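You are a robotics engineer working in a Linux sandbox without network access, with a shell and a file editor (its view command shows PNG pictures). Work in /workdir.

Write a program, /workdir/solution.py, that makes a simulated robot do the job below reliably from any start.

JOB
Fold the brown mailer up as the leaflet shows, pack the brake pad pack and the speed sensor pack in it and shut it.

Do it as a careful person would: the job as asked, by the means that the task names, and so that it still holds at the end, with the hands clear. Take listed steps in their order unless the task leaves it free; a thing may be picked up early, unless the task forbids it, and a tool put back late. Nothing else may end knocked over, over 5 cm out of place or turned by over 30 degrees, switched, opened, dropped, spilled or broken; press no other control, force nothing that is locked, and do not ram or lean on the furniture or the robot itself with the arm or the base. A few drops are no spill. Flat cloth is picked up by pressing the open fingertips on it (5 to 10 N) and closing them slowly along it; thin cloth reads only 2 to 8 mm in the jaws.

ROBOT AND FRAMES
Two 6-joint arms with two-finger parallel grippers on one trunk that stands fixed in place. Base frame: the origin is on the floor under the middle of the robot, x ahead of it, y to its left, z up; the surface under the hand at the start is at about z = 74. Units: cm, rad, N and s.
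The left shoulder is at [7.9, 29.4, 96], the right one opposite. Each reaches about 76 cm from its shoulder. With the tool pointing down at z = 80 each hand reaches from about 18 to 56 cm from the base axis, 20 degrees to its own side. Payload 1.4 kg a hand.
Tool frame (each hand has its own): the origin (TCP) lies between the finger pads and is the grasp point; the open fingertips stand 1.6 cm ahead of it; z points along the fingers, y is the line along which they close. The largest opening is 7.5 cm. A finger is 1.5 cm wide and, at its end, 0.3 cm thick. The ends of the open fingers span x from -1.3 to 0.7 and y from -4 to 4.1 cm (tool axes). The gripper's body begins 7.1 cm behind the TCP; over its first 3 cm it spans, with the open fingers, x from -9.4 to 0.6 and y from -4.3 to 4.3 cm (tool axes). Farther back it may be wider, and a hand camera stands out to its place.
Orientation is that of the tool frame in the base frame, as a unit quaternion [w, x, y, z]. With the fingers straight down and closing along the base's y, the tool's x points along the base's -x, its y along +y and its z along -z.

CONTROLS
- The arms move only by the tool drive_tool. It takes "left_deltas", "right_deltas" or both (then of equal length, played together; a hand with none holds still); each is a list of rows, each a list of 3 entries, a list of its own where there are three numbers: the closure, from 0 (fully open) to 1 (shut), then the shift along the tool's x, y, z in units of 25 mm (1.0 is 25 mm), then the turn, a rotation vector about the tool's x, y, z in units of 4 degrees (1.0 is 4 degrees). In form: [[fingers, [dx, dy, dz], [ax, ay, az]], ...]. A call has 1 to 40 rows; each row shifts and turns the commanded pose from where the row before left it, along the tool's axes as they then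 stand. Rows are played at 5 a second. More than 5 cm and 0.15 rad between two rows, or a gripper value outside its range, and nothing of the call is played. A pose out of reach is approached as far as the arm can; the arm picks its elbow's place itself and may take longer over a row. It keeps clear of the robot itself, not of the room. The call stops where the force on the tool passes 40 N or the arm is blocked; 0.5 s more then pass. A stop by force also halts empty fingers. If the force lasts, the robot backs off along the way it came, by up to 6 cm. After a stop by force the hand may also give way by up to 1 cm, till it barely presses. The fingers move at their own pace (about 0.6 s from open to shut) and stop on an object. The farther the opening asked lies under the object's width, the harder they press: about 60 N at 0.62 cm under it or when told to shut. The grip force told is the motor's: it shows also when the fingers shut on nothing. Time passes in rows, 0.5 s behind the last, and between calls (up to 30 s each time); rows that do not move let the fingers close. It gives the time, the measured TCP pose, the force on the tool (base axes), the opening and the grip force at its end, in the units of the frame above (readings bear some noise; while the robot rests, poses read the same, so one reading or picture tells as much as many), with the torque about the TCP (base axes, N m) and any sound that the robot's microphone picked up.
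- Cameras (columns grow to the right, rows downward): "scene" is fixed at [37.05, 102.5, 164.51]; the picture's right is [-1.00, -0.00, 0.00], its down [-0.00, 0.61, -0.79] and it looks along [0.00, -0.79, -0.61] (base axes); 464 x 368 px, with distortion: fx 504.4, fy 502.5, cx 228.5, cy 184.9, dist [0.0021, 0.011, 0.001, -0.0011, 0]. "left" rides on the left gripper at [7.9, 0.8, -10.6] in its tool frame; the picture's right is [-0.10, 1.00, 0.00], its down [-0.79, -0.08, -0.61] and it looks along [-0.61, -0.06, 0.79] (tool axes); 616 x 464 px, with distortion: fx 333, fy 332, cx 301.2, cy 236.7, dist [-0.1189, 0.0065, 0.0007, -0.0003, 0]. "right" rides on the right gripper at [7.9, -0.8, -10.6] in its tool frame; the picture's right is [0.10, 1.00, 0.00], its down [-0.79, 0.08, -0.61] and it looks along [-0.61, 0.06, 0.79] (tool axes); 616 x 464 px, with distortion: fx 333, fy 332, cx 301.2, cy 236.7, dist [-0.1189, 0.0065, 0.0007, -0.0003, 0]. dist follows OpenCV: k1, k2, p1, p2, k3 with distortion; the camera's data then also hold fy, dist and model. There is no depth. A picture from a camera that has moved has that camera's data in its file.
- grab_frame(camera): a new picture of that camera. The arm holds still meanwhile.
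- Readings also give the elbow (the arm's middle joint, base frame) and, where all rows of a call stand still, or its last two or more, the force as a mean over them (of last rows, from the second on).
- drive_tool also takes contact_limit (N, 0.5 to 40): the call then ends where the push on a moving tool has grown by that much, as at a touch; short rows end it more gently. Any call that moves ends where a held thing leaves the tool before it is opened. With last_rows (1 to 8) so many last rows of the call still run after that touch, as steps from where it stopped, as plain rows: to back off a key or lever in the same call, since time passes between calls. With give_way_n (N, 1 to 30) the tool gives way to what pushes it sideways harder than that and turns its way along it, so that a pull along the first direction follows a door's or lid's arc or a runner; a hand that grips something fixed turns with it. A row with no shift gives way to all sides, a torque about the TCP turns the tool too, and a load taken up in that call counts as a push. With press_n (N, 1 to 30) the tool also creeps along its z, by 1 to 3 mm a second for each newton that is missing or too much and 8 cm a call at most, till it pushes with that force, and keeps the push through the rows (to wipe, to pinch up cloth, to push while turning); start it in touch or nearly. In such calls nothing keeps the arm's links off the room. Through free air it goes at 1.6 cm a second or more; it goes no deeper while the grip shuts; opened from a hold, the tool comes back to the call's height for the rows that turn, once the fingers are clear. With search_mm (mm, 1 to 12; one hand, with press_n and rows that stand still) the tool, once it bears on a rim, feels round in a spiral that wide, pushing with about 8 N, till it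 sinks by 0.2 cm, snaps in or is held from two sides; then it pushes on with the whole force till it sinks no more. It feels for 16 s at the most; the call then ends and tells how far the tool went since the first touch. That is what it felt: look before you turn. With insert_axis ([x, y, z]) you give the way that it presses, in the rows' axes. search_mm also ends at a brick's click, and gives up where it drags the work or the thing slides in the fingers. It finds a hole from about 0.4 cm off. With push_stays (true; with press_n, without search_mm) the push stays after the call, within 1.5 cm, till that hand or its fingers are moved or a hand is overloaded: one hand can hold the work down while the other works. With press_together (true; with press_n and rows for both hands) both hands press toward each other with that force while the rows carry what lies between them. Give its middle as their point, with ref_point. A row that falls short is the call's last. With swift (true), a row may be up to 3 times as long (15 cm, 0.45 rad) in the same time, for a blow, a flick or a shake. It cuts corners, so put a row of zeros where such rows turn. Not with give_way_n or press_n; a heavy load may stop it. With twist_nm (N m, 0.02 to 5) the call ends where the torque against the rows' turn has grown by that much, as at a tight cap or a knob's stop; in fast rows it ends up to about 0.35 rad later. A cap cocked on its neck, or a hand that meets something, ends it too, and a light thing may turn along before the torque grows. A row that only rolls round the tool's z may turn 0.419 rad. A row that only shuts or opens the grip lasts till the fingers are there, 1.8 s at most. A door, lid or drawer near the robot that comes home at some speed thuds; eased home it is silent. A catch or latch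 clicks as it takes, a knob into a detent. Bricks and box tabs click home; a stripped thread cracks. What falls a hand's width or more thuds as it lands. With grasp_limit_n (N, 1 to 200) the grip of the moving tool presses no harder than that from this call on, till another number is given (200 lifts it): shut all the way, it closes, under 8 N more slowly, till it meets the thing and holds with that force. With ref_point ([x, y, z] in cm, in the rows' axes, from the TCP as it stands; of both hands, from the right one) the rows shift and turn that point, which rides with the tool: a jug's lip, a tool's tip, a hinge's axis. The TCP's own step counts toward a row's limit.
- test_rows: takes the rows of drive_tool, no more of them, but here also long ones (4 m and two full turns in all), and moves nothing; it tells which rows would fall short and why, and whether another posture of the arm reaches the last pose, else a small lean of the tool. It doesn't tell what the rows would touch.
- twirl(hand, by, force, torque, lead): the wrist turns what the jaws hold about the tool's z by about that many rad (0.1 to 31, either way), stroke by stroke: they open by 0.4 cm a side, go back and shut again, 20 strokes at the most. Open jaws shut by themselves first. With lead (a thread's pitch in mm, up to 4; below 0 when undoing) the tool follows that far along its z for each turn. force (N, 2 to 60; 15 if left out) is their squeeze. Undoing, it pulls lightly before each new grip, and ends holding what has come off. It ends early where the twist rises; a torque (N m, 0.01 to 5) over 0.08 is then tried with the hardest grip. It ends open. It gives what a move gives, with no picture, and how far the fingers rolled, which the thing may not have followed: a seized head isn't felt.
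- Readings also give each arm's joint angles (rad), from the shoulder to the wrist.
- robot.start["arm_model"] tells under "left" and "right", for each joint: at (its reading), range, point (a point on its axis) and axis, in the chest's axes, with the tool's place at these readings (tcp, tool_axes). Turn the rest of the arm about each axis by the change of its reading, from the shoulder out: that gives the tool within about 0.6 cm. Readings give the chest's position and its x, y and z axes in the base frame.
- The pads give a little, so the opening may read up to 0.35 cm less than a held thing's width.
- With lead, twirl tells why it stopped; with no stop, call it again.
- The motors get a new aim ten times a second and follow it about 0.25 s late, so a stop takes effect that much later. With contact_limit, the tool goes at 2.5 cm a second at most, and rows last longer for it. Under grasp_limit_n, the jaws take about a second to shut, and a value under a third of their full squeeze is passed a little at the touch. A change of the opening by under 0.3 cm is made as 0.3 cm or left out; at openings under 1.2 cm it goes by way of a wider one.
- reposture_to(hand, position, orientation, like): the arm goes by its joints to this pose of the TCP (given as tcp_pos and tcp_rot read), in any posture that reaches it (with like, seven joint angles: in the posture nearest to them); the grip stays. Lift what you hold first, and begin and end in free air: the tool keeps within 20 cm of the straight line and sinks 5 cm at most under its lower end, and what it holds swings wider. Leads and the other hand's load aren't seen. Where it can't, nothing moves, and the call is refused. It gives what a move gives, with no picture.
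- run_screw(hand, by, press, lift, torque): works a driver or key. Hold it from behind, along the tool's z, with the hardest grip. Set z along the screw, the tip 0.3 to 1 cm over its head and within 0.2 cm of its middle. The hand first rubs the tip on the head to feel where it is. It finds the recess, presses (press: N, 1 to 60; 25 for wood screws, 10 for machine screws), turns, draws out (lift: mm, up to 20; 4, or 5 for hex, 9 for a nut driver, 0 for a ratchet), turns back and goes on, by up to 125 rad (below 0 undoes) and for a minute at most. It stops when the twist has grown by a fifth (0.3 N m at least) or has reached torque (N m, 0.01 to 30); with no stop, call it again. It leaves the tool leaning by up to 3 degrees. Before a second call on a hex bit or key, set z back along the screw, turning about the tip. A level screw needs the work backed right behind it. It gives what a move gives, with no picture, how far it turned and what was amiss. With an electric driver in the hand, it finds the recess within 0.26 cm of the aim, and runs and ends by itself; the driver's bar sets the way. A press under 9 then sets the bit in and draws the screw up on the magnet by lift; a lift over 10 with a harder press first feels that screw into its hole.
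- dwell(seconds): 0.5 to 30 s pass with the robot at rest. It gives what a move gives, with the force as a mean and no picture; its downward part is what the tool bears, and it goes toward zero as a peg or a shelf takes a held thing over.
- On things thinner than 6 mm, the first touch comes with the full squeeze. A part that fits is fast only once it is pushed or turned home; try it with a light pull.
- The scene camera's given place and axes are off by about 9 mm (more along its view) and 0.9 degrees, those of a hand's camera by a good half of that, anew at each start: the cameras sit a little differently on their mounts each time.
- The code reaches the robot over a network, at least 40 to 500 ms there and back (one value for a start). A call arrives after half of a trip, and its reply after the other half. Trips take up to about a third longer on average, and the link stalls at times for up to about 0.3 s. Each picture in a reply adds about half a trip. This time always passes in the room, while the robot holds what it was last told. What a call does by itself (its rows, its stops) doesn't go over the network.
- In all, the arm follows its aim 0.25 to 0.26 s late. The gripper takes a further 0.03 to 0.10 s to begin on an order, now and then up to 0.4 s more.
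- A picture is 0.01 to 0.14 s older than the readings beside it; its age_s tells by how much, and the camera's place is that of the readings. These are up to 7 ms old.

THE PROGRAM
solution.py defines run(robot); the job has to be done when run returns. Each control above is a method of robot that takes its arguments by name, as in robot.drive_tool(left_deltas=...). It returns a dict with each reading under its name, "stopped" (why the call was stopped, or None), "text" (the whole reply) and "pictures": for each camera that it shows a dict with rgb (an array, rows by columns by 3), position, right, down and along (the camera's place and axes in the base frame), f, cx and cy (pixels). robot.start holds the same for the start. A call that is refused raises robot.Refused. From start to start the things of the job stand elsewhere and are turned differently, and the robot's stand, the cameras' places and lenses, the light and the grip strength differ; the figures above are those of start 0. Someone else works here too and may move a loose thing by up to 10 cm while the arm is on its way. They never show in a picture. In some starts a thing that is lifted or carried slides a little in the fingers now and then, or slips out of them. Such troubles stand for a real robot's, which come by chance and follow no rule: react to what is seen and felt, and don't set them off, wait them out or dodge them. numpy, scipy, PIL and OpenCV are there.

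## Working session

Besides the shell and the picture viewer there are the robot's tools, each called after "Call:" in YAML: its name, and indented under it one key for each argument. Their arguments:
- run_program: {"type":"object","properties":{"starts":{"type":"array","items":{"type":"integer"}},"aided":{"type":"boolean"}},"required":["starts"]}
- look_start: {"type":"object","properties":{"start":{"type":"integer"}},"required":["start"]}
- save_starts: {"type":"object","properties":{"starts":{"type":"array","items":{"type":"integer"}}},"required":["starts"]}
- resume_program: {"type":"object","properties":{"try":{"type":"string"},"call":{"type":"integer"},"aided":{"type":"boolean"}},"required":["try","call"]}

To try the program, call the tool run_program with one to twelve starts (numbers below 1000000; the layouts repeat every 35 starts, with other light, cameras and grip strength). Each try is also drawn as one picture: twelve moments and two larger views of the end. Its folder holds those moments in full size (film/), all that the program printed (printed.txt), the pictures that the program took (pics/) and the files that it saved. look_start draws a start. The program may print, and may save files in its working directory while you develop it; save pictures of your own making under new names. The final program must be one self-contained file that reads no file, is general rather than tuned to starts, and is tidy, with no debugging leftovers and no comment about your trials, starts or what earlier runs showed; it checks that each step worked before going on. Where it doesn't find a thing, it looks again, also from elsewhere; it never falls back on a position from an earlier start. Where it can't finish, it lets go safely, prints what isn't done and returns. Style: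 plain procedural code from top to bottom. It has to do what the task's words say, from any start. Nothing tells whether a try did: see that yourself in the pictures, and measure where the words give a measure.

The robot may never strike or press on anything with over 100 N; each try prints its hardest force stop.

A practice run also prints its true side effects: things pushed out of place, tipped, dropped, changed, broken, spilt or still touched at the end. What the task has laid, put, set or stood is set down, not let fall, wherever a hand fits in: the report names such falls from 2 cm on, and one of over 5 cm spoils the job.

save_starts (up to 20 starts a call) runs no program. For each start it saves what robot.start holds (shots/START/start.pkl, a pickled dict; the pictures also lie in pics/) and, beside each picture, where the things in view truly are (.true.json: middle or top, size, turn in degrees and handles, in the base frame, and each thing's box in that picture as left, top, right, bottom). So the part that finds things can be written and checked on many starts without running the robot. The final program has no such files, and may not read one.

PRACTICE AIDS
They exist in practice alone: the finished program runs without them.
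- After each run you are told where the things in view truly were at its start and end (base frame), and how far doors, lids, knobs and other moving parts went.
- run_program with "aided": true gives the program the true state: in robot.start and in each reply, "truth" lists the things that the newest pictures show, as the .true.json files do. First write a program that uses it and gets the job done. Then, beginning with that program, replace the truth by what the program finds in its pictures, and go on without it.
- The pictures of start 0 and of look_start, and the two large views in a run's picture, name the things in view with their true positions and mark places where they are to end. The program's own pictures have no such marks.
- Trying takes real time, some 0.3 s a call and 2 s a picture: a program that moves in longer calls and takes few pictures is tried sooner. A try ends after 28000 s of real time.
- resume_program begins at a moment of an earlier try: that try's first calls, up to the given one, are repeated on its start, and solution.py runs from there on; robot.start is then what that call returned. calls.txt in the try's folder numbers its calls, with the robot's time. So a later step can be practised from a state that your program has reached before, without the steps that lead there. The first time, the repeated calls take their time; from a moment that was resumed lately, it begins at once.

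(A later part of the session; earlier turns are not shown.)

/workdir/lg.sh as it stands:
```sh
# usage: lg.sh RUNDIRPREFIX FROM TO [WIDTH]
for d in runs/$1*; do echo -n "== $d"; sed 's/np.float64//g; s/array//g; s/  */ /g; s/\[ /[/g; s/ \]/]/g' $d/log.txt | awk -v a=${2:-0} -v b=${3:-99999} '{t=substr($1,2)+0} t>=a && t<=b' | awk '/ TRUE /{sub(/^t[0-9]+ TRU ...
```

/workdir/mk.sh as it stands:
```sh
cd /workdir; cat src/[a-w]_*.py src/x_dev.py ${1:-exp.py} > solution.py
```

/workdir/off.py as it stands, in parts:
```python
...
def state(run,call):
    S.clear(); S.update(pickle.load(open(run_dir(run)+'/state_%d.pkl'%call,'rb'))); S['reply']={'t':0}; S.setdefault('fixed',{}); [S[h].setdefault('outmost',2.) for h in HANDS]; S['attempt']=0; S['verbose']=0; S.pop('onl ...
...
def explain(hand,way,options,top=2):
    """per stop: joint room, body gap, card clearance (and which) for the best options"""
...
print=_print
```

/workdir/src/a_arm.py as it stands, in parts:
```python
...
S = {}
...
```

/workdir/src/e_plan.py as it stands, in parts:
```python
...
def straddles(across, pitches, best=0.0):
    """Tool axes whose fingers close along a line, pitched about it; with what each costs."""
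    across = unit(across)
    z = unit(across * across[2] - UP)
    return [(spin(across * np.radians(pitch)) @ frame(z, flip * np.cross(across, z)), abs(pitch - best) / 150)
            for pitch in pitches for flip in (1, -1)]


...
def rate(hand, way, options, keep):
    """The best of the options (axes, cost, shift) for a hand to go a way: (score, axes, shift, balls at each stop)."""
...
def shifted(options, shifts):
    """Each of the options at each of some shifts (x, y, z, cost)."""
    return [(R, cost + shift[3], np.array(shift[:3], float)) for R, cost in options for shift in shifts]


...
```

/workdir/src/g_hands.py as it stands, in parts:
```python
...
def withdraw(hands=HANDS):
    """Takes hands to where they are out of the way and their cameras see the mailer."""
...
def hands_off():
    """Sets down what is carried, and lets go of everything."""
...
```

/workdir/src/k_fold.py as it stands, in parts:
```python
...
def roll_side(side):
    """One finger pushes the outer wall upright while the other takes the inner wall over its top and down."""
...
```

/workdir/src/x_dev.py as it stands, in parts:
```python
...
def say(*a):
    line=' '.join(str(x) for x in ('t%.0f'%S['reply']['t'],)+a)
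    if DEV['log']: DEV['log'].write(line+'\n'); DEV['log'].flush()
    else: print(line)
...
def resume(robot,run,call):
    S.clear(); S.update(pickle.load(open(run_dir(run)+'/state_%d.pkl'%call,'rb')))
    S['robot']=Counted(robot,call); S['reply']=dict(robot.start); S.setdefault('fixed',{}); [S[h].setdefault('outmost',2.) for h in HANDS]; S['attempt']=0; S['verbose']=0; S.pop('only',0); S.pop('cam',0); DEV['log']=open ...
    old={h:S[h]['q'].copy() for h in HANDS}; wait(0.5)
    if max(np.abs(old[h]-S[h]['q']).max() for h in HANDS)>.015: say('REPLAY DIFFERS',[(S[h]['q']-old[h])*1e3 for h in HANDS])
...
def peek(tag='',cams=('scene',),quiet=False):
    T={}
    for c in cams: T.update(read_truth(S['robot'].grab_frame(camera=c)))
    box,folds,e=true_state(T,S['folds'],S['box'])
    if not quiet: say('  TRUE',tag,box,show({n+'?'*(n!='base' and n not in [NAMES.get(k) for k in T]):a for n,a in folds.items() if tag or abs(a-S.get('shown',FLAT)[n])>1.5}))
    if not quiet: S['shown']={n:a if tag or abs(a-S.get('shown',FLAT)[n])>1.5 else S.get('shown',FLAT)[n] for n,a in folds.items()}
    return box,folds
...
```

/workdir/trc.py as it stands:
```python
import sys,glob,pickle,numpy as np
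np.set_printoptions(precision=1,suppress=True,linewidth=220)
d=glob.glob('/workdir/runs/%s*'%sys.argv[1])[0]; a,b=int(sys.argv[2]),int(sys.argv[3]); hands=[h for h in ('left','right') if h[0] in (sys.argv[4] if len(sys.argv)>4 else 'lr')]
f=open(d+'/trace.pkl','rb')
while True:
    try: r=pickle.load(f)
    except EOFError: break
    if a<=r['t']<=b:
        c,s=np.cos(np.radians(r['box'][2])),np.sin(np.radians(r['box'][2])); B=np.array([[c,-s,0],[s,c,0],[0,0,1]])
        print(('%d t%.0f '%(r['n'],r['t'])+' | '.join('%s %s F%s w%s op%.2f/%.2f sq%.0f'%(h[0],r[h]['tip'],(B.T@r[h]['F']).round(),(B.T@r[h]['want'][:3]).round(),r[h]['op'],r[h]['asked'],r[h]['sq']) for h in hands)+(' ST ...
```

```bash
cd /workdir; sh lg.sh 117; python3 trc.py 117 0 1100
```

```text
== runs/117_start6
t289 plan left 1.00 [3. 0. 0.] tilt90 az120 | [-3. 8.4 0.] tilt28 az-60
t295 obs131 lr 0.87 [44.4 0.2 -208.3] 
t307 obs137 l 0.68 [44.5 -0. -208.6] 
t339 obs158 l 0.80 [44.3 -0. -209.1] base=17 back=17  => end [44.3 -0. -209.1] front?=68 back?=66
129 t295 l [17.3 -20.9 25.8] F[-1 0 -2] w[0 0 0] op7.49/7.50 sq0 | r [-3 8.2 4] F[6 3 3] w[0 0 0] op0.00/0.00 sq43
132 t297 l [17.3 -20.9 25.7] F[-0 0 -1] w[0 0 0] op7.49/7.50 sq0 | r [-2.6 8.7 0.9] F[8 5 3] w[0 0 0] op0.00/0.00 sq43
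133 t298 l [17.3 -20.9 25.7] F[-1 1 -2] w[0 0 0] op7.49/7.50 sq0 | r [-3.1 8.2 1] F[-1 -2 -4] w[0 0 0] op0.00/0.00 sq42
134 t299 l [17.3 -20.9 25.7] F[-1 -1 -2] w[0 0 0] op7.49/7.50 sq0 | r [-3.2 8.2 0.6] F[-2 -2 6] w[0 0 0] op0.00/0.00 sq43
135 t301 l [17.3 -21 25.7] F[-0 -1 -2] w[0 0 0] op7.49/7.50 sq0 | r [-3.1 8.5 0.2] F[-1 -2 23] w[0 0 -20] op0.00/0.00 sq43
136 t307 l [-3.3 -10.4 3.4] F[9 1 1] w[0 0 0] op3.20/3.20 sq0 | r [-3.4 8.4 0.3] F[1 0 24] w[0 0 -20] op0.00/0.00 sq43
138 t308 l [-2.6 -10.6 1] F[-1 -2 4] w[0 0 0] op3.20/3.20 sq0 | r [-3.3 8.2 0.3] F[1 1 24] w[0 0 -20] op0.00/0.00 sq42
139 t309 l [-2.8 -10.3 0.8] F[12 1 3] w[0 0 0] op3.20/3.20 sq0 | r [-3.3 8.2 0.3] F[1 1 24] w[0 0 -20] op0.00/0.00 sq43
140 t310 l [-3 -10.3 0.8] F[15 1 1] w[0 0 0] op3.20/3.20 sq0 | r [-3.3 8.2 0.3] F[1 1 24] w[0 0 -20] op0.00/0.00 sq42
141 t311 l [-3 -10.3 0.9] F[13 2 2] w[0 0 0] op3.20/3.20 sq0 | r [-3.3 8.2 0.3] F[-0 1 24] w[0 0 -20] op0.00/0.00 sq42
142 t312 l [-3 -10.4 1] F[13 3 2] w[0 0 0] op3.20/3.20 sq0 | r [-3.3 8.2 0.3] F[2 -0 24] w[0 0 -20] op0.00/0.00 sq42
143 t313 l [-3 -10.5 0.6] F[-1 1 3] w[0 0 0] op3.20/3.20 sq0 | r [-3.3 8.2 0.3] F[0 1 24] w[0 0 -20] op0.00/0.00 sq42
144 t315 l [-2.9 -10.6 0.4] F[-5 -2 12] w[0 0 -6] op3.20/3.20 sq0 | r [-3.3 8.2 0.3] F[0 -0 24] w[0 0 -20] op0.00/0.00 sq43
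145 t317 l [-2.9 -10.1 0.5] F[-5 -9 10] w[0 6 -4] op3.23/3.20 sq3 | r [-3.3 8.2 0.3] F[0 1 23] w[0 0 -20] op0.00/0.00 sq42
146 t319 l [-2.9 -9.2 0.6] F[-6 -13 8] w[0 12 -3] op3.26/3.20 sq4 | r [-3.2 8.2 0.2] F[1 0 24] w[0 0 -20] op0.00/0.00 sq42
147 t320 l [-3 -9 1.3] F[-4 -11 -5] w[-0 12 -0] op3.26/3.20 sq5 | r [-3.2 8.2 0.2] F[1 1 24] w[0 0 -20] op0.00/0.00 sq42
148 t322 l [-2.8 -8.9 2.4] F[-2 -9 -6] w[-0 12 -1] op3.26/3.20 sq4 | r [-3.3 8.3 0.2] F[0 0 24] w[0 0 -20] op0.00/0.00 sq42
149 t324 l [-2.7 -8.9 4.2] F[0 -12 -4] w[-0 12 -1] op3.30/3.20 sq6 | r [-3.2 8.3 0.2] F[-0 1 23] w[0 0 -20] op0.00/0.00 sq42
150 t326 l [-2.6 -8.2 6.3] F[1 -12 -3] w[0 12 -2] op3.30/3.20 sq5 | r [-3.2 8.3 0.2] F[2 1 24] w[0 0 -20] op0.00/0.00 sq43
151 t328 l [-2.7 -6.9 9.1] F[1 -12 -1] w[0 11 -4] op3.26/3.20 sq4 | r [-3.2 8.4 0.2] F[1 2 24] w[0 0 -20] op0.00/0.00 sq43
152 t329 l [-2.7 -4.9 11.8] F[1 -10 1] w[0 10 -6] op3.26/3.20 sq4 | r [-3.2 8.4 0.2] F[-1 2 24] w[0 0 -20] op0.00/0.00 sq43
153 t331 l [-2.7 -2.3 14.1] F[2 -8 4] w[0 9 -8] op3.26/3.20 sq3 | r [-3.2 8.4 0.3] F[1 1 24] w[0 0 -20] op0.00/0.00 sq42
154 t333 l [-2.6 -5.1 11.8] F[-1 -4 7] w[-0 5 -3] op3.23/3.20 sq2 | r [-3.2 8.4 0.3] F[-0 2 24] w[0 0 -20] op0.00/0.00 sq42
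155 t335 l [-3 -8.3 8.5] F[-2 1 4] w[0 0 0] op3.20/3.20 sq0 | r [-3.2 8.4 0.3] F[1 1 25] w[0 0 -20] op0.00/0.00 sq43
156 t336 l [-2.7 -10.2 9] F[13 3 -3] w[0 0 0] op3.20/3.20 sq0 | r [-3.2 8.4 0.3] F[-0 0 24] w[0 0 -20] op0.00/0.00 sq42
157 t339 l [3.3 -12.8 6.7] F[-9 -7 -4] w[0 0 0] op4.99/5.00 sq0 | r [-3.3 8.4 0.3] F[0 1 23] w[0 0 -20] op0.00/0.00 sq43
159 t340 l [3.3 -12.1 6.7] F[4 3 -2] w[0 0 0] op4.99/5.00 sq0 | r [-3.5 8.3 0.3] F[0 1 23] w[0 0 -20] op0.00/0.00 sq42
160 t342 l [3.4 -7.2 3.8] F[-1 -3 4] w[0 0 0] op4.99/5.00 sq0 | r [-3.5 8.3 0.3] F[-1 0 24] w[0 0 -20] op0.00/0.00 sq43
161 t342 l [2.7 -7.4 3.7] F[5 2 4] w[0 0 0] op4.99/5.00 sq0 | r [-3.5 8.3 0.3] F[-0 2 24] w[0 0 -20] op0.00/0.00 sq43
162 t343 l [2.7 -7.5 3.6] F[3 4 4] w[0 0 0] op4.99/5.00 sq0 | r [-3.5 8.3 0.3] F[-1 1 24] w[0 0 -20] op0.00/0.00 sq42
163 t344 l [3.2 -7.4 3.4] F[6 5 4] w[0 0 0] op4.99/5.00 sq0 | r [-3.5 8.3 0.3] F[1 1 24] w[0 0 -20] op0.00/0.00 sq43
164 t345 l [3.2 -7.3 3.4] F[3 5 3] w[0 0 0] op4.99/5.00 sq0 | r [-3.5 8.3 0.3] F[0 2 23] w[0 0 -20] op0.00/0.00 sq42
165 t347 l [3.1 -6.9 4.3] F[5 3 2] w[0 0 0] op0.22/0.00 sq59 | r [-3.5 8.3 0.3] F[0 1 24] w[0 0 -20] op0.00/0.00 sq42
166 t348 l [3.1 -6.3 6] F[-7 -4 -4] w[-0 1 2] op0.22/0.00 sq59 | r [-3.5 8.3 0.3] F[0 1 24] w[0 0 -20] op0.00/0.00 sq43
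167 t349 l [3 -4.2 9.3] F[-8 -5 -4] w[-0 1 2] op0.22/0.00 sq59 | r [-3.4 8.3 0.3] F[-0 1 23] w[0 0 -20] op0.00/0.00 sq42
168 t351 l [3 -1 11.9] F[-0 -3 -5] w[-0 2 1] op0.22/0.00 sq59 | r [-3.4 8.4 0.3] F[-1 2 24] w[0 0 -20] op0.00/0.00 sq42
169 t352 l [3.1 2.9 13.5] F[-1 -4 -2] w[-0 4 -3] op0.22/0.00 sq59 | r [-3.4 8.4 0.5] F[0 1 26] w[0 0 -20] op0.00/0.00 sq43
170 t354 l [3.1 6.5 13.5] F[4 -6 14] w[-0 4 -15] op0.22/0.00 sq58 | r [-3.4 8.4 0.3] F[-1 2 24] w[0 0 -20] op0.00/0.00 sq43
171 t356 l [3.2 6.8 13.6] F[5 -5 13] w[-0 4 -15] op0.22/0.00 sq59 | r [-3.3 8.2 0.7] F[-4 -1 3] w[0 0 0] op0.00/0.00 sq43
172 t357 l [3.1 6.9 13.5] F[5 -6 14] w[-0 4 -15] op0.22/0.00 sq59 | r [-4.5 9.9 6.4] F[1 0 -4] w[0 0 0] op0.00/0.00 sq42
173 t362 l [3.1 6.9 13.5] F[3 -5 13] w[-0 4 -15] op0.22/0.00 sq59 | r [-8.4 26.1 25.6] F[-9 1 -1] w[0 0 0] op7.49/7.50 sq0
174 t363 l [3.1 10.6 12.9] F[6 -2 12] w[-0 2 -15] op0.22/0.00 sq59 | r [-8.4 26 25.6] F[-9 1 -2] w[0 0 0] op7.49/7.50 sq0
175 t365 l [3.2 13 10.3] F[7 -5 6] w[0 -1 -15] op0.22/0.00 sq59 | r [-8.3 26 25.6] F[-8 0 -1] w[0 0 0] op7.49/7.50 sq0
176 t367 l [3.2 12.6 9.5] F[8 -8 6] w[0 -4 -13] op0.22/0.00 sq59 | r [-8.4 26.1 25.7] F[-7 3 -1] w[0 0 0] op7.49/7.50 sq0
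177 t369 l [3.7 7 12.1] F[-9 5 4] w[0 0 -8] op0.22/0.00 sq60 | r [-8.4 26.1 25.7] F[-7 2 -1] w[0 0 0] op7.49/7.50 sq0
178 t371 l [3.5 2.7 13.4] F[-8 2 5] w[0 0 -4] op0.22/0.00 sq59 | r [-8.3 26.1 25.6] F[-7 1 -1] w[0 0 0] op7.49/7.50 sq0
179 t372 l [3.3 -0.6 13.5] F[2 -2 12] w[0 0 -2] op0.22/0.00 sq59 | r [-8.3 26.1 25.6] F[-8 2 -1] w[0 0 0] op7.49/7.50 sq0
180 t374 l [2.8 -3.9 10.4] F[3 1 5] w[0 0 0] op0.22/0.00 sq59 | r [-8.3 26.1 25.6] F[-6 1 -1] w[0 0 0] op7.49/7.50 sq0
181 t376 l [2.9 -6.1 6.8] F[7 4 6] w[0 0 0] op0.22/0.00 sq58 | r [-8.3 26.1 25.7] F[-7 1 -1] w[0 0 0] op7.49/7.50 sq0
182 t377 l [3.2 -6.9 1.6] F[6 4 8] w[0 0 -4] op0.22/0.00 sq59 | r [-8.3 26.1 25.7] F[-7 1 -2] w[0 0 0] op7.49/7.50 sq0
183 t379 l [3.3 -5.6 2.3] F[-7 -2 2] w[0 0 -6] op0.22/0.00 sq59 | r [-8.3 26.1 25.7] F[-6 1 -2] w[0 0 0] op7.49/7.50 sq0
184 t380 l [3 -4.3 2.5] F[9 -1 8] w[0 0 -6] op0.22/0.00 sq59 | r [-8.3 26.1 25.7] F[-7 1 -1] w[0 0 0] op7.49/7.50 sq0
185 t383 l [2.7 -3.2 2.3] F[8 -1 10] w[0 0 -6] op0.22/0.00 sq59 | r [-8.3 26.1 25.7] F[-6 2 -1] w[0 0 0] op7.49/7.50 sq0
186 t385 l [3 -5.1 2.5] F[-8 2 2] w[0 0 -4] op0.22/0.00 sq59 | r [-8.3 26.1 25.7] F[-6 2 -1] w[0 0 0] op7.49/7.50 sq0
187 t387 l [3 -6.5 2.4] F[9 2 3] w[0 0 0] op0.22/0.00 sq59 | r [-8.2 26.1 25.7] F[-6 1 -2] w[0 0 0] op7.49/7.50 sq0
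188 t388 l [2.8 -6.3 2.4] F[4 -0 1] w[0 0 0] op0.22/0.00 sq59 | r [-8.2 26.1 25.7] F[-6 2 -1] w[0 0 0] op7.49/7.50 sq0
189 t389 l [2.9 -6.1 2.4] F[5 0 0] w[0 0 0] op4.03/4.00 sq0 | r [-8.2 26.1 25.7] F[-6 1 -1] w[0 0 0] op7.49/7.50 sq0
190 t390 l [6 -8.4 7.8] F[-9 -1 -2] w[0 0 0] op4.03/4.00 sq0 | r [-8.2 26.1 25.7] F[-6 2 -1] w[0 0 0] op7.49/7.50 sq0
191 t395 l [17.8 -20.3 25.1] F[0 1 -4] w[0 0 0] op7.49/7.50 sq0 | r [-8.3 26.2 25.7] F[-5 1 -0] w[0 0 0] op7.49/7.50 sq0
```

```bash
cd /workdir; sh lg.sh 114_start5 660 745; sh lg.sh 114_start7 620 830; awk 'NR>=317 && NR<=342' runs/114_start5/calls.txt | awk '{printf "%s:%s ",$1,$2}'; echo;  awk 'NR>=290 && NR<=325' runs/114_start7/calls.txt | awk '{printf "%s:%s%s ",$1,$2,substr($4,1,1)}'
```

```text
== runs/114_start5
t679 obs305 r 0.92 [40.3 0.8 -92.9] err[-0.9 0.6 0.7] outer+=36/36  M305
t691 plan right 0.97 [0. -1. 0.] tilt25 az90 | [0. 0. 0.] tilt90 az-40
t696 obs311 lr 0.92 [40.6 0.8 -92.7] err[-0.7 0.6 0.5] 
t708 obs317 r 0.83 [40.7 1.2 -92.1] err[-0.2 0.7 0.1] 
t740 STOP row 12 (right hand): the held thing left the tool 
t742 ! lock a side wall: the right hand was held up
== runs/114_start7
t630 obs283 l 0.82 [41.2 -6.1 -93.2] err[-1.1 0.1 0.4] fe-=-3/98  M283
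t630 plan left 1.00 [0. 0. 0.] tilt35 az10 | [6. 0. 0.] tilt90 az110
t635 obs285 l 0.83 [41.3 -6.2 -93.2] err[-1. -0. 0.4] fe-=-4/98 
t650 obs289 l 0.81 [41.3 -6.1 -93.1] err[-1. 0.1 0.6] fe-=100/101  M289
t650 DONE fold_ears front=90 back=51 fe+=95 be+=83 fe-=100 be-=89 M289
t650 plan left 1.00 [0. 0. 0.] tilt0 az0 | [6. 0. 0.] tilt90 az110
t656 obs291 l 0.79 [41.4 -6.3 -93.4] err[-0.9 -0.1 0.3] 
t678 obs301 l 0.87 [40.9 -7.5 -95.1] err[-0.9 0.1 0.4] outer-=44/41  M301
t690 plan right 1.00 [0. 0. 0.] tilt0 az0 | [-6. 0. 0.] tilt90 az80
t699 obs307 lr 0.90 [40.8 -7.6 -95.8] err[-1.1 0. 0.3] outer-=44/40 top-=1/7 
t712 obs316 r 0.84 [41. -7.4 -95.6] err[-0.8 0.2 0.1] outer-=44/40 top-=1/7 
t735 obs329 r 0.88 [40.3 -5.8 -94.3] err[-1. 0.1 0.3] top-=1/7 outer+=43/42  M329
t747 plan right 0.90 [0. -1. 0.] tilt25 az90 | [0. 0. 0.] tilt90 az-40
t753 obs335 lr 0.91 [40.3 -5.6 -94.1] err[-1. 0.1 0.3] top-=1/7 
t767 obs343 r 0.82 [40.7 -5.6 -93.] err[-0.7 0.2 0.] top-=1/7 top+=1/5 
t792 STOP row 5 (right hand): the held thing left the tool 
t802 STOP row 2 (right hand): the held thing left the tool 
t804 ! lock a side wall: the right hand was held up
t824 obs380 lr 0.94 [40.9 -4. -90.3] err[-1.2 0. 0.3] inner+=40/37 top-=1/7  M380
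t824 plan right 1.00 [0. 0. 0.] tilt90 az90 
317:708.6 318:714.1 319:715.2 320:716.6 321:717.5 322:718.5 323:719.8 324:720.8 325:721.7 326:722.6 327:723.5 328:724.9 329:725.8 330:726.7 331:727.6 332:728.6 333:730.1 334:732.4 335:733.9 336:737.2 337:740.5 338:742.2 339:743.1 340:744.7 341:746.2 342:747.9 
290:656.3d 291:656.4g 292:657.7d 293:660.1d 294:661.3d 295:662.1d 296:663.3d 297:664.9d 298:669.7d 299:672.7d 300:677.9d 301:678.0g 302:680.9d 303:682.6d 304:690.4d 305:698.6d 306:698.7g 307:698.9g 308:700.7d 309:701.5d 310:702.2d 311:703.0d 312:704.0d 313:705.5d 314:707.3d 315:711.5d 316:711.6g 317:713.0d 318:715.4d 319:716.5d 320:717.3d 321:718.1d 322:718.9d 323:719.7d 324:721.3d 325:722.9d 
```

```bash
cd /workdir; cat > exp.py <<'E'
def run(robot):
    resume(robot,'114_start5',317)
    S.update(verbose=1,only='right',cam=('scene',))
    raise SystemExit
E
cat > exp.py <<'E'
def run(robot):
    resume(robot,'114_start5',305)
    S.update(verbose=1,only='right',cam=('scene',))
    try:
        roll_side(1)
    except Hitch as e: say(e); hands_off()
    withdraw(); peek('end',('left','right'))
E
sh mk.sh
```

```text
(no output)
```

Call:
resume_program:
  try: "114_start5"
  call: 305
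  aided: true

```text
start 5: the program ran to its end; ended at 813 s after 90 calls; force stops 0; side effects: none; picture: runs/118_start5/film.png
truly, at the start (base frame, cm): brown mailer middle [48.9, -6.0, 74.1], turned -7.0 degrees; brake pad pack middle [33.6, 19.2, 74.8], turned -171.0 degrees; brown mailer inside top [49.0, -5.6, 74.3], turned -7.0 degrees; speed sensor pack middle [41.5, -25.2, 74.8], turned 113.0 degrees; brown mailer left front ear middle [36.5, -13.0, 74.1], turned to -0.0 degrees (shut 90.0, open 0.0); brown mailer left back ear middle [38.5, 3.7, 74.1], turned to 0.0 degrees (shut 90.0, open 0.0); brown mailer left lid wing middle [40.6, 12.1, 74.1], turned to 0.0 degrees (shut 90.0, open 0.0); brown mailer front wall middle [47.9, -14.5, 74.1], turned to 0.0 degrees (shut 90.0, open 0.0); brown mailer left outer wall middle [36.7, -4.6, 74.1], turned to -0.0 degrees (shut 90.0, open 0.0); brown mailer left inner wall middle [30.4, -3.9, 74.1], turned to 0.0 degrees (shut 90.0, open 0.0); brown mailer left wall top middle [33.5, -4.2, 74.1], turned to 0.0 degrees (shut 90.0, open 0.0); brown mailer lid middle [50.9, 10.8, 74.1], turned to -0.0 degrees (shut 90.0, open 0.0); brown mailer back wall middle [49.9, 2.5, 74.1], turned to -0.0 degrees (shut 90.0, open 0.0); brown mailer tuck flap middle [51.8, 18.8, 74.1], turned to -0.0 degrees (shut 90.0, open 0.0); brown mailer right front ear middle [59.4, -15.7, 74.1], turned to -0.0 degrees (shut 90.0, open 0.0); brown mailer right outer wall middle [61.1, -7.4, 74.1], turned to -0.0 degrees (shut 90.0, open 0.0)
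truly, at the end (base frame, cm): brown mailer middle [41.8, 1.6, 74.1], turned -88.0 degrees; brake pad pack middle [41.6, 41.4, 74.8], turned -160.0 degrees; brown mailer inside top [42.2, 1.6, 74.3], turned -88.0 degrees; speed sensor pack middle [39.8, -42.2, 74.8], turned -21.0 degrees; brown mailer left inner wall middle [41.1, 18.3, 79.9], turned to 1.1 degrees (shut 90.0, open 0.0); brown mailer left lid wing middle [47.5, 12.2, 85.5], turned to 0.4 degrees (shut 90.0, open 0.0); brown mailer left wall top middle [41.2, 15.8, 77.9], turned to 1.0 degrees (shut 90.0, open 0.0); brown mailer right lid wing middle [47.1, -8.1, 85.6], turned to 35.7 degrees (shut 90.0, open 0.0); brown mailer left outer wall middle [41.3, 13.2, 75.9], turned to 37.1 degrees (shut 90.0, open 0.0); brown mailer tuck flap middle [48.4, 1.9, 93.4], turned to 0.1 degrees (shut 90.0, open 0.0); brown mailer left front ear middle [38.2, 10.3, 77.0], turned to 93.1 degrees (shut 90.0, open 0.0); brown mailer left back ear middle [44.7, 10.9, 77.0], turned to 85.1 degrees (shut 90.0, open 0.0); brown mailer right wall top middle [42.2, -7.4, 80.0], turned to 80.4 degrees (shut 90.0, open 0.0); brown mailer lid middle [47.9, 1.9, 85.4], turned to -1.1 degrees (shut 90.0, open 0.0); brown mailer right outer wall middle [42.2, -7.8, 77.1], turned to 89.6 degrees (shut 90.0, open 0.0); brown mailer right front ear middle [38.9, -7.6, 77.0], turned to 89.5 degrees (shut 90.0, open 0.0)
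truly, parts that move: brown mailer left front ear turns from 90 (shut) to 0 (open) degrees: -0 at the start, -17.1 to 168.5 on the way, 93.1 at the end; brown mailer left back ear turns from 90 (shut) to 0 (open) degrees: 0 at the start, -0.2 to 158.3 on the way, 85.1 at the end; brown mailer left lid wing turns from 90 (shut) to 0 (open) degrees: 0 at the start, 0 to 0.5 on the way, 0.4 at the end; brown mailer front wall turns from 90 (shut) to 0 (open) degrees: 0 at the start, -9.5 to 144.2 on the way, 87.8 at the end; brown mailer left outer wall turns from 90 (shut) to 0 (open) degrees: -0 at the start, -1.2 to 82.4 on the way, 37.1 at the end; brown mailer left inner wall turns from 90 (shut) to 0 (open) degrees: 0 at the start, 0 to 4.6 on the way, 1.1 at the end; brown mailer left wall top turns from 90 (shut) to 0 (open) degrees: 0 at the start, 0 to 5 on the way, 1 at the end; brown mailer lid turns from 90 (shut) to 0 (open) degrees: -0 at the start, -1.1 to 0.4 on the way, -1.1 at the end
```

```bash
cd /workdir; sh lg.sh 118 0 9999 230; ls runs/118*/pics | grep png | tr '\n' ' '
```

```text
== runs/118_start5
t692 plan right 0.97 [0. -1. 0.] tilt25 az90 | [0. 0. 0.] tilt90 az-40
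t698 obs312 lr 0.91 [40.5 0.8 -92.9] err[-0.7 0.6 0.5] 
t713 obs321 r 0.79 [40.7 1.1 -92.1] err[-0.2 0.7 0.2] 
t718 [11.7 -1. 6.7] r tip [11.5 -1. 6.9] F [3.8 -0.3 4.5] op 7.0 0.1 => [40. 1.2 -98.3] front?=85 back?=80 fe+=94 be+=88 outer+=85 top+=4 inner+=3 fe-=93 be-=92 outer-=40
t724 [9.4 -1. 6.3] r tip [9.5 -0.9 6.4] F [0.5 1.1 2.1] op 7.0 0.1 => [39.7 1.6 -100.5] back?=89 lid?=-3 be+=90 outer+=90 top+=12 inner+=10 be-=94
t727 [7.9 -1. 5.7] r tip [8. -0.9 5.5] F [5.7 3.7 -4.8] op 6.4 0.1 => [39.9 1.9 -99.6] top+=36
t733 [7.5 -1. 5.1] r tip [7.2 -1.1 5.5] F [-1.1 0.6 7.9] op 5.86 1.7 => [39.9 2. -99.4] wing+=-3 top+=59
t738 [7.4 -1. 4.4] r tip [7. -1.6 4.6] F [-5. 4.1 -1.6] op 5.0 1.4 => [39.9 2. -99.3] lid?=-6 outer+=84 top+=88 inner+=14
t745 [7.5 -1. 3.4] r tip [7. -0.8 3.5] F [-1.9 2.3 5.9] op 4.32 2.5 => [40.4 1.8 -96.6] lid?=-3 fe+=89 outer+=88 top+=98 inner+=33 be-=92
t749 STOP row 1 (right hand): the held thing left the tool 
t751 [7.9 -1. 2.4] r tip [8. -0.7 2.6] F [0.4 -0.2 0.6] op 3.32 5.1 => [41.6 1.6 -89.6] lid?=-10 inner+=61 be-=87
t753 [8.2 -1. 2.4] r tip [8. -0.6 2.7] F [7. -4.6 2.5] op 3.24 55.4 => [41.6 1.6 -89.6] inner+=62
t754 [8.5 -1. 2.7] r tip [8.1 -0.6 2.7] F [-6.7 5.8 -6.5] op 3.22 54.7 => [41.5 1.6 -89.8] 
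t757 [8.7 -1. 3.] r tip [8.1 -1. 2.8] F [-8.4 7.2 -8.9] op 3.22 54.6 => [41.4 1.6 -90.3] 
t759 [8.9 -1. 3.] r tip [8.3 -1.1 2.8] F [-9.5 7.2 -5.5] op 3.22 55.1 => [41.3 1.5 -90.8] 
t762 [8.9 -1. 0.9] r tip [8.5 -0.3 2.2] F [2.2 -7. 15.6] op 3.22 54.4 => [41.6 1.3 -88.9] lid?=-8
t764 [8.9 -1. 0.9] r tip [8.3 -0.2 2.2] F [1. -6.5 17.3] op 3.2 53.7 => [41.6 1.3 -88.8] 
t767 [8.7 -1. 1.] r tip [8.2 0.1 2.3] F [3.1 -5.6 8.6] op 3.2 53.3 => [41.6 1.3 -88.6] be-=85
t770 [8.7 -1. 3.] r tip [8. -0.8 3.3] F [2.4 -2.1 -5.8] op 1.82 28.5 => [41.7 1.2 -88.5] lid?=-12 outer+=90 top+=88 inner+=74
t772 [9.2 -1. 3.] r tip [8.2 -0.7 3.3] F [-6. 5.2 -3.] op 1.68 38.4 => [41.6 1.2 -88.6] top+=84 inner+=81
t776 [8.9 -1. 0.9] r tip [8.2 -0.9 3.] F [6.3 -5. 21.4] op 1.64 36.0 => [41.7 1.2 -88.3] top+=80 inner+=85
t779 [8.9 -1. 0.9] r tip [8.1 -1. 2.8] F [7.3 -7. 26.3] op 1.56 56.6 => [41.7 1.2 -88.3] top+=78 inner+=89
t782 [8.7 -1. 1.] r tip [8.3 -0.8 3.] F [7.7 -7.5 18.] op 1.56 12.4 => [41.7 1.2 -88.2] 
t784 [8.7 -1. 3.] r tip [8.3 -0.6 3.2] F [9.3 -5.5 2.] op 1.56 11.7 => [41.7 1.3 -88.2] 
t786 [9. -1. 3.] r tip [8.3 -0.8 3.2] F [-2.3 2.6 -0.1] op 1.0 7.9 => [41.7 1.3 -88.5] top+=69 inner+=111
t789 HEARD click, click
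t789 [9. -1. 0.9] r tip [8.4 -0.8 2.7] F [3.7 -6.7 20.4] op 1.08 12.2 => [41.7 1.3 -88.3] front=87 top+=80 inner+=100
t790 [8.4 -0.8 2.7] r tip [8.4 -0.7 2.8] F [1.7 -0.8 5.] op 1.08 11.3
t793 [8.5 -3.6 8.6] r tip [8.1 -3.3 9.] F [-3.3 5.4 -2.2] op 2.98 0.0 => end [41.8 1.6 -87.6] front?=89 back?=88 fe+=90 be+?=83 wing+=36 outer+=90 top+=80 inner+?=98 fe-=93 be-=85 outer-=37
351_right.png 358_left.png 359_right.png 368_right.png 370_scene.png 376_scene.png 379_scene.png 385_scene.png 391_scene.png 397_scene.png 402_scene.png 404_scene.png 406_scene.png 408_scene.png 410_scene.png 412_scene.png 414_scene.png 416_scene.png 418_scene.png 420_scene.png 422_scene.png 424_scene.png 426_scene.png 428_scene.png 430_scene.png 432_scene.png 441_left.png 442_right.png 
```

```bash
cd /workdir; python3 - <<'E'
import cv2,numpy as np,glob
d=glob.glob('runs/118*')[0]+'/pics/'
ims=[cv2.resize(cv2.imread(d+'%d_scene.png'%n)[110:290,110:330],None,fx=2.6,fy=2.6,interpolation=cv2.INTER_CUBIC) for n in (370,391,397,402,406,418)]
cv2.imwrite('v/a.png',np.vstack([np.hstack(ims[:3]),np.hstack(ims[3:])]))
E
```

```text
(no output)
```

View /workdir/v/a.png

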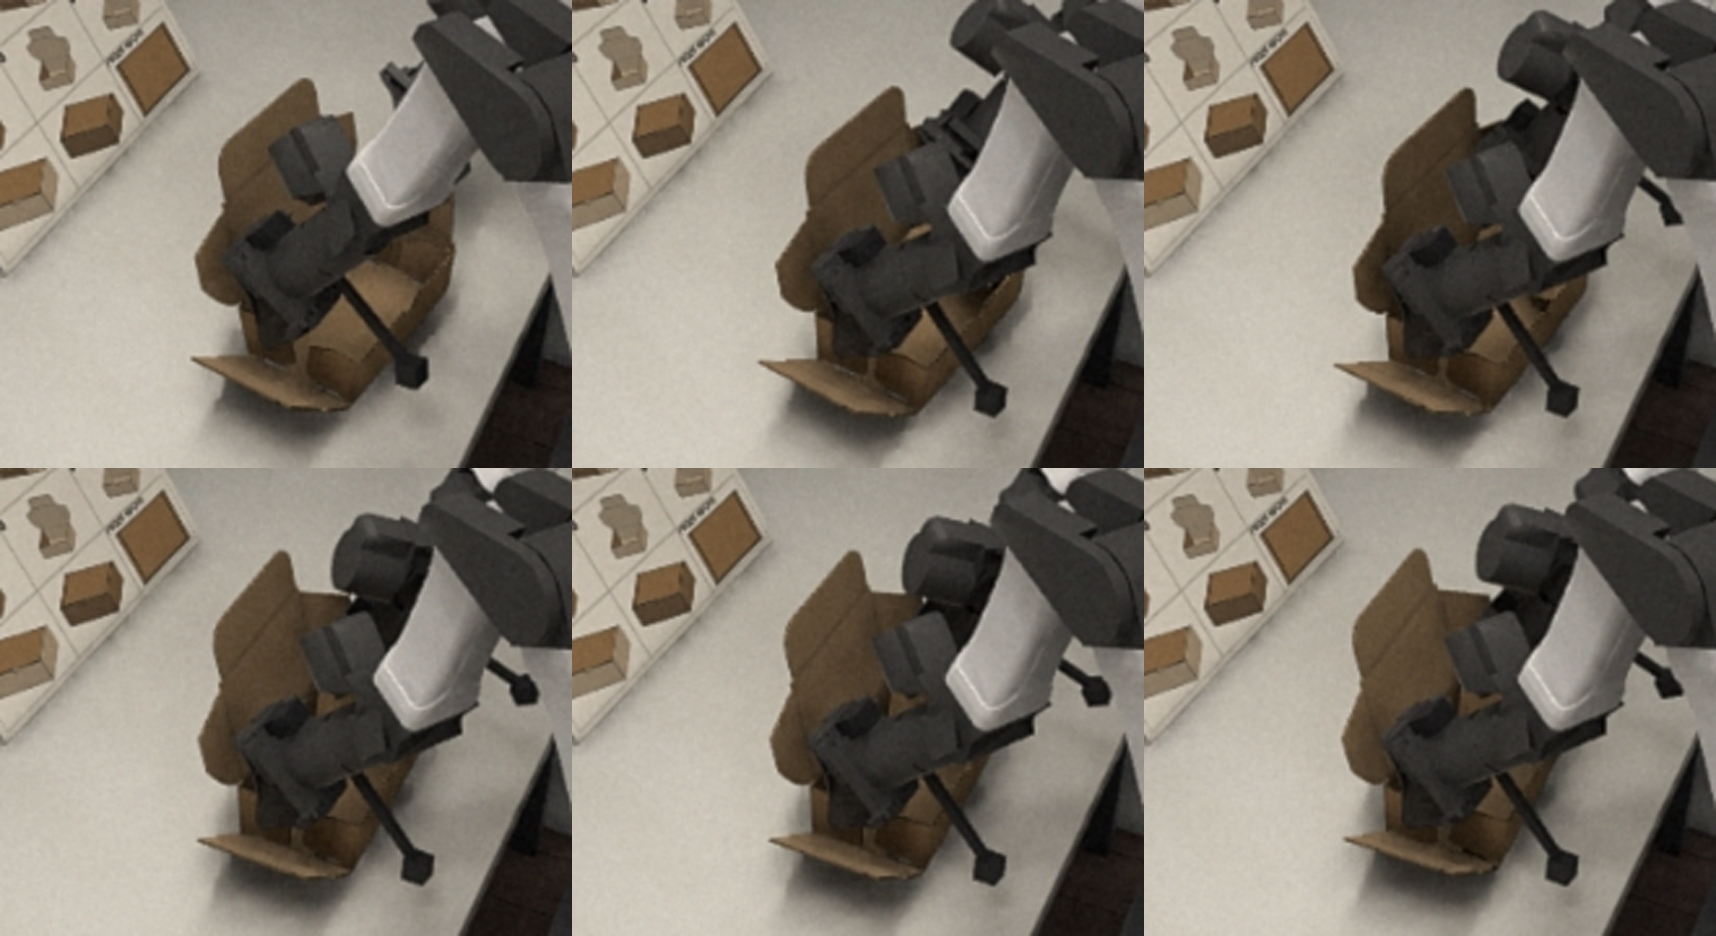

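```bash
cd /workdir; grep -h -A1 "plan.*| .*tilt90 az-*[0-9]*$" runs/114_start{0,1,4}/log.txt | grep "plan" | grep -v "6. \|3. " | head; cat > t.py <<'E'
exec(open('/workdir/off.py').read())
state('114_start5',305)
S.pop('hold',None)
got={}
def steady_across(side,way,options):
    got['w']=way; raise Planned
try: roll_side(1)
except Planned: pass
way=[dict(s,folds=dict(s['folds'],back=88),sway=0.06) for s in got['w']]
for dx in (0,2):
  S['box'][0]+=dx
  for y in (-1,0,1,2):
    row=[]
    for p in range(15,56,5):
        r=rate('right',way,shifted(straddles([1,0,0],[p]),[(0,y,0,0)]),9)
        row.append('%d:%s'%(p,'/'.join('%.1f%s'%(a['score'],'c' if a['axes'][1,0]>0 else 'b') for a in r)))
    print(S['box'],y,' '.join(row))
explain('right',way,shifted(straddles([1,0,0],[45]),[(0,1,0,0)]))
explain('right',way,shifted(straddles([1,0,0],[35]),[(0,1,0,0)]))
E
python3 t.py
```

```text
t673 plan right 0.94 [ 0. -1.  0.] tilt25 az90 | [0. 0. 0.] tilt90 az-40
t1195 plan right 1.00 [0. 0. 0.] tilt90 az-140 | [-4.  0.  0.] tilt90 az50
t843 plan right 0.95 [ 0. -1.  0.] tilt25 az90 | [0. 0. 0.] tilt90 az-40
t757 plan right 0.93 [ 0. -1.  0.] tilt25 az90 | [0. 0. 0.] tilt90 az-40
t1210 plan left 0.45 [0. 0. 0.] tilt90 az-40 | [2. 0. 0.] tilt90 az110
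t1296 plan left 0.45 [0. 0. 0.] tilt90 az-40 | [4. 0. 0.] tilt90 az110
[ 40.3   0.8 -92.9] -1 15: 20: 25:1.0b 30:1.0b 35:0.7b 40: 45: 50: 55:
[ 40.3   0.8 -92.9] 0 15: 20: 25: 30:1.0b 35:1.0b 40:1.0b 45: 50: 55:
[ 40.3   0.8 -92.9] 1 15: 20: 25: 30: 35:0.8b 40:1.0b 45: 50: 55:
[ 40.3   0.8 -92.9] 2 15: 20: 25: 30: 35: 40:0.6b 45:0.3b 50: 55:
[ 42.3   0.8 -92.9] -1 15: 20: 25:1.0b 30:1.0b 35:0.7b 40: 45: 50: 55:
[ 42.3   0.8 -92.9] 0 15: 20: 25: 30:1.0b 35:1.0b 40:1.0b 45:0.0b 50: 55:
[ 42.3   0.8 -92.9] 1 15: 20: 25: 30: 35:0.8b 40:1.0b 45:0.6b 50: 55:
[ 42.3   0.8 -92.9] 2 15: 20: 25: 30: 35: 40:0.6b 45:0.8b 50: 55:
 right 0.58 tilt45 az90 | 1:joint0.6 q[-1.4  0.7 -0.8]; 12:0.8 touched/table
 right 0.78 tilt35 az90 | 8:0.8 wing+/fing; 9:0.8 wing+/fing; 10:0.9 lid/fing; 11:0.9 wing+/fing; 12:1.0 wing+/fing
```

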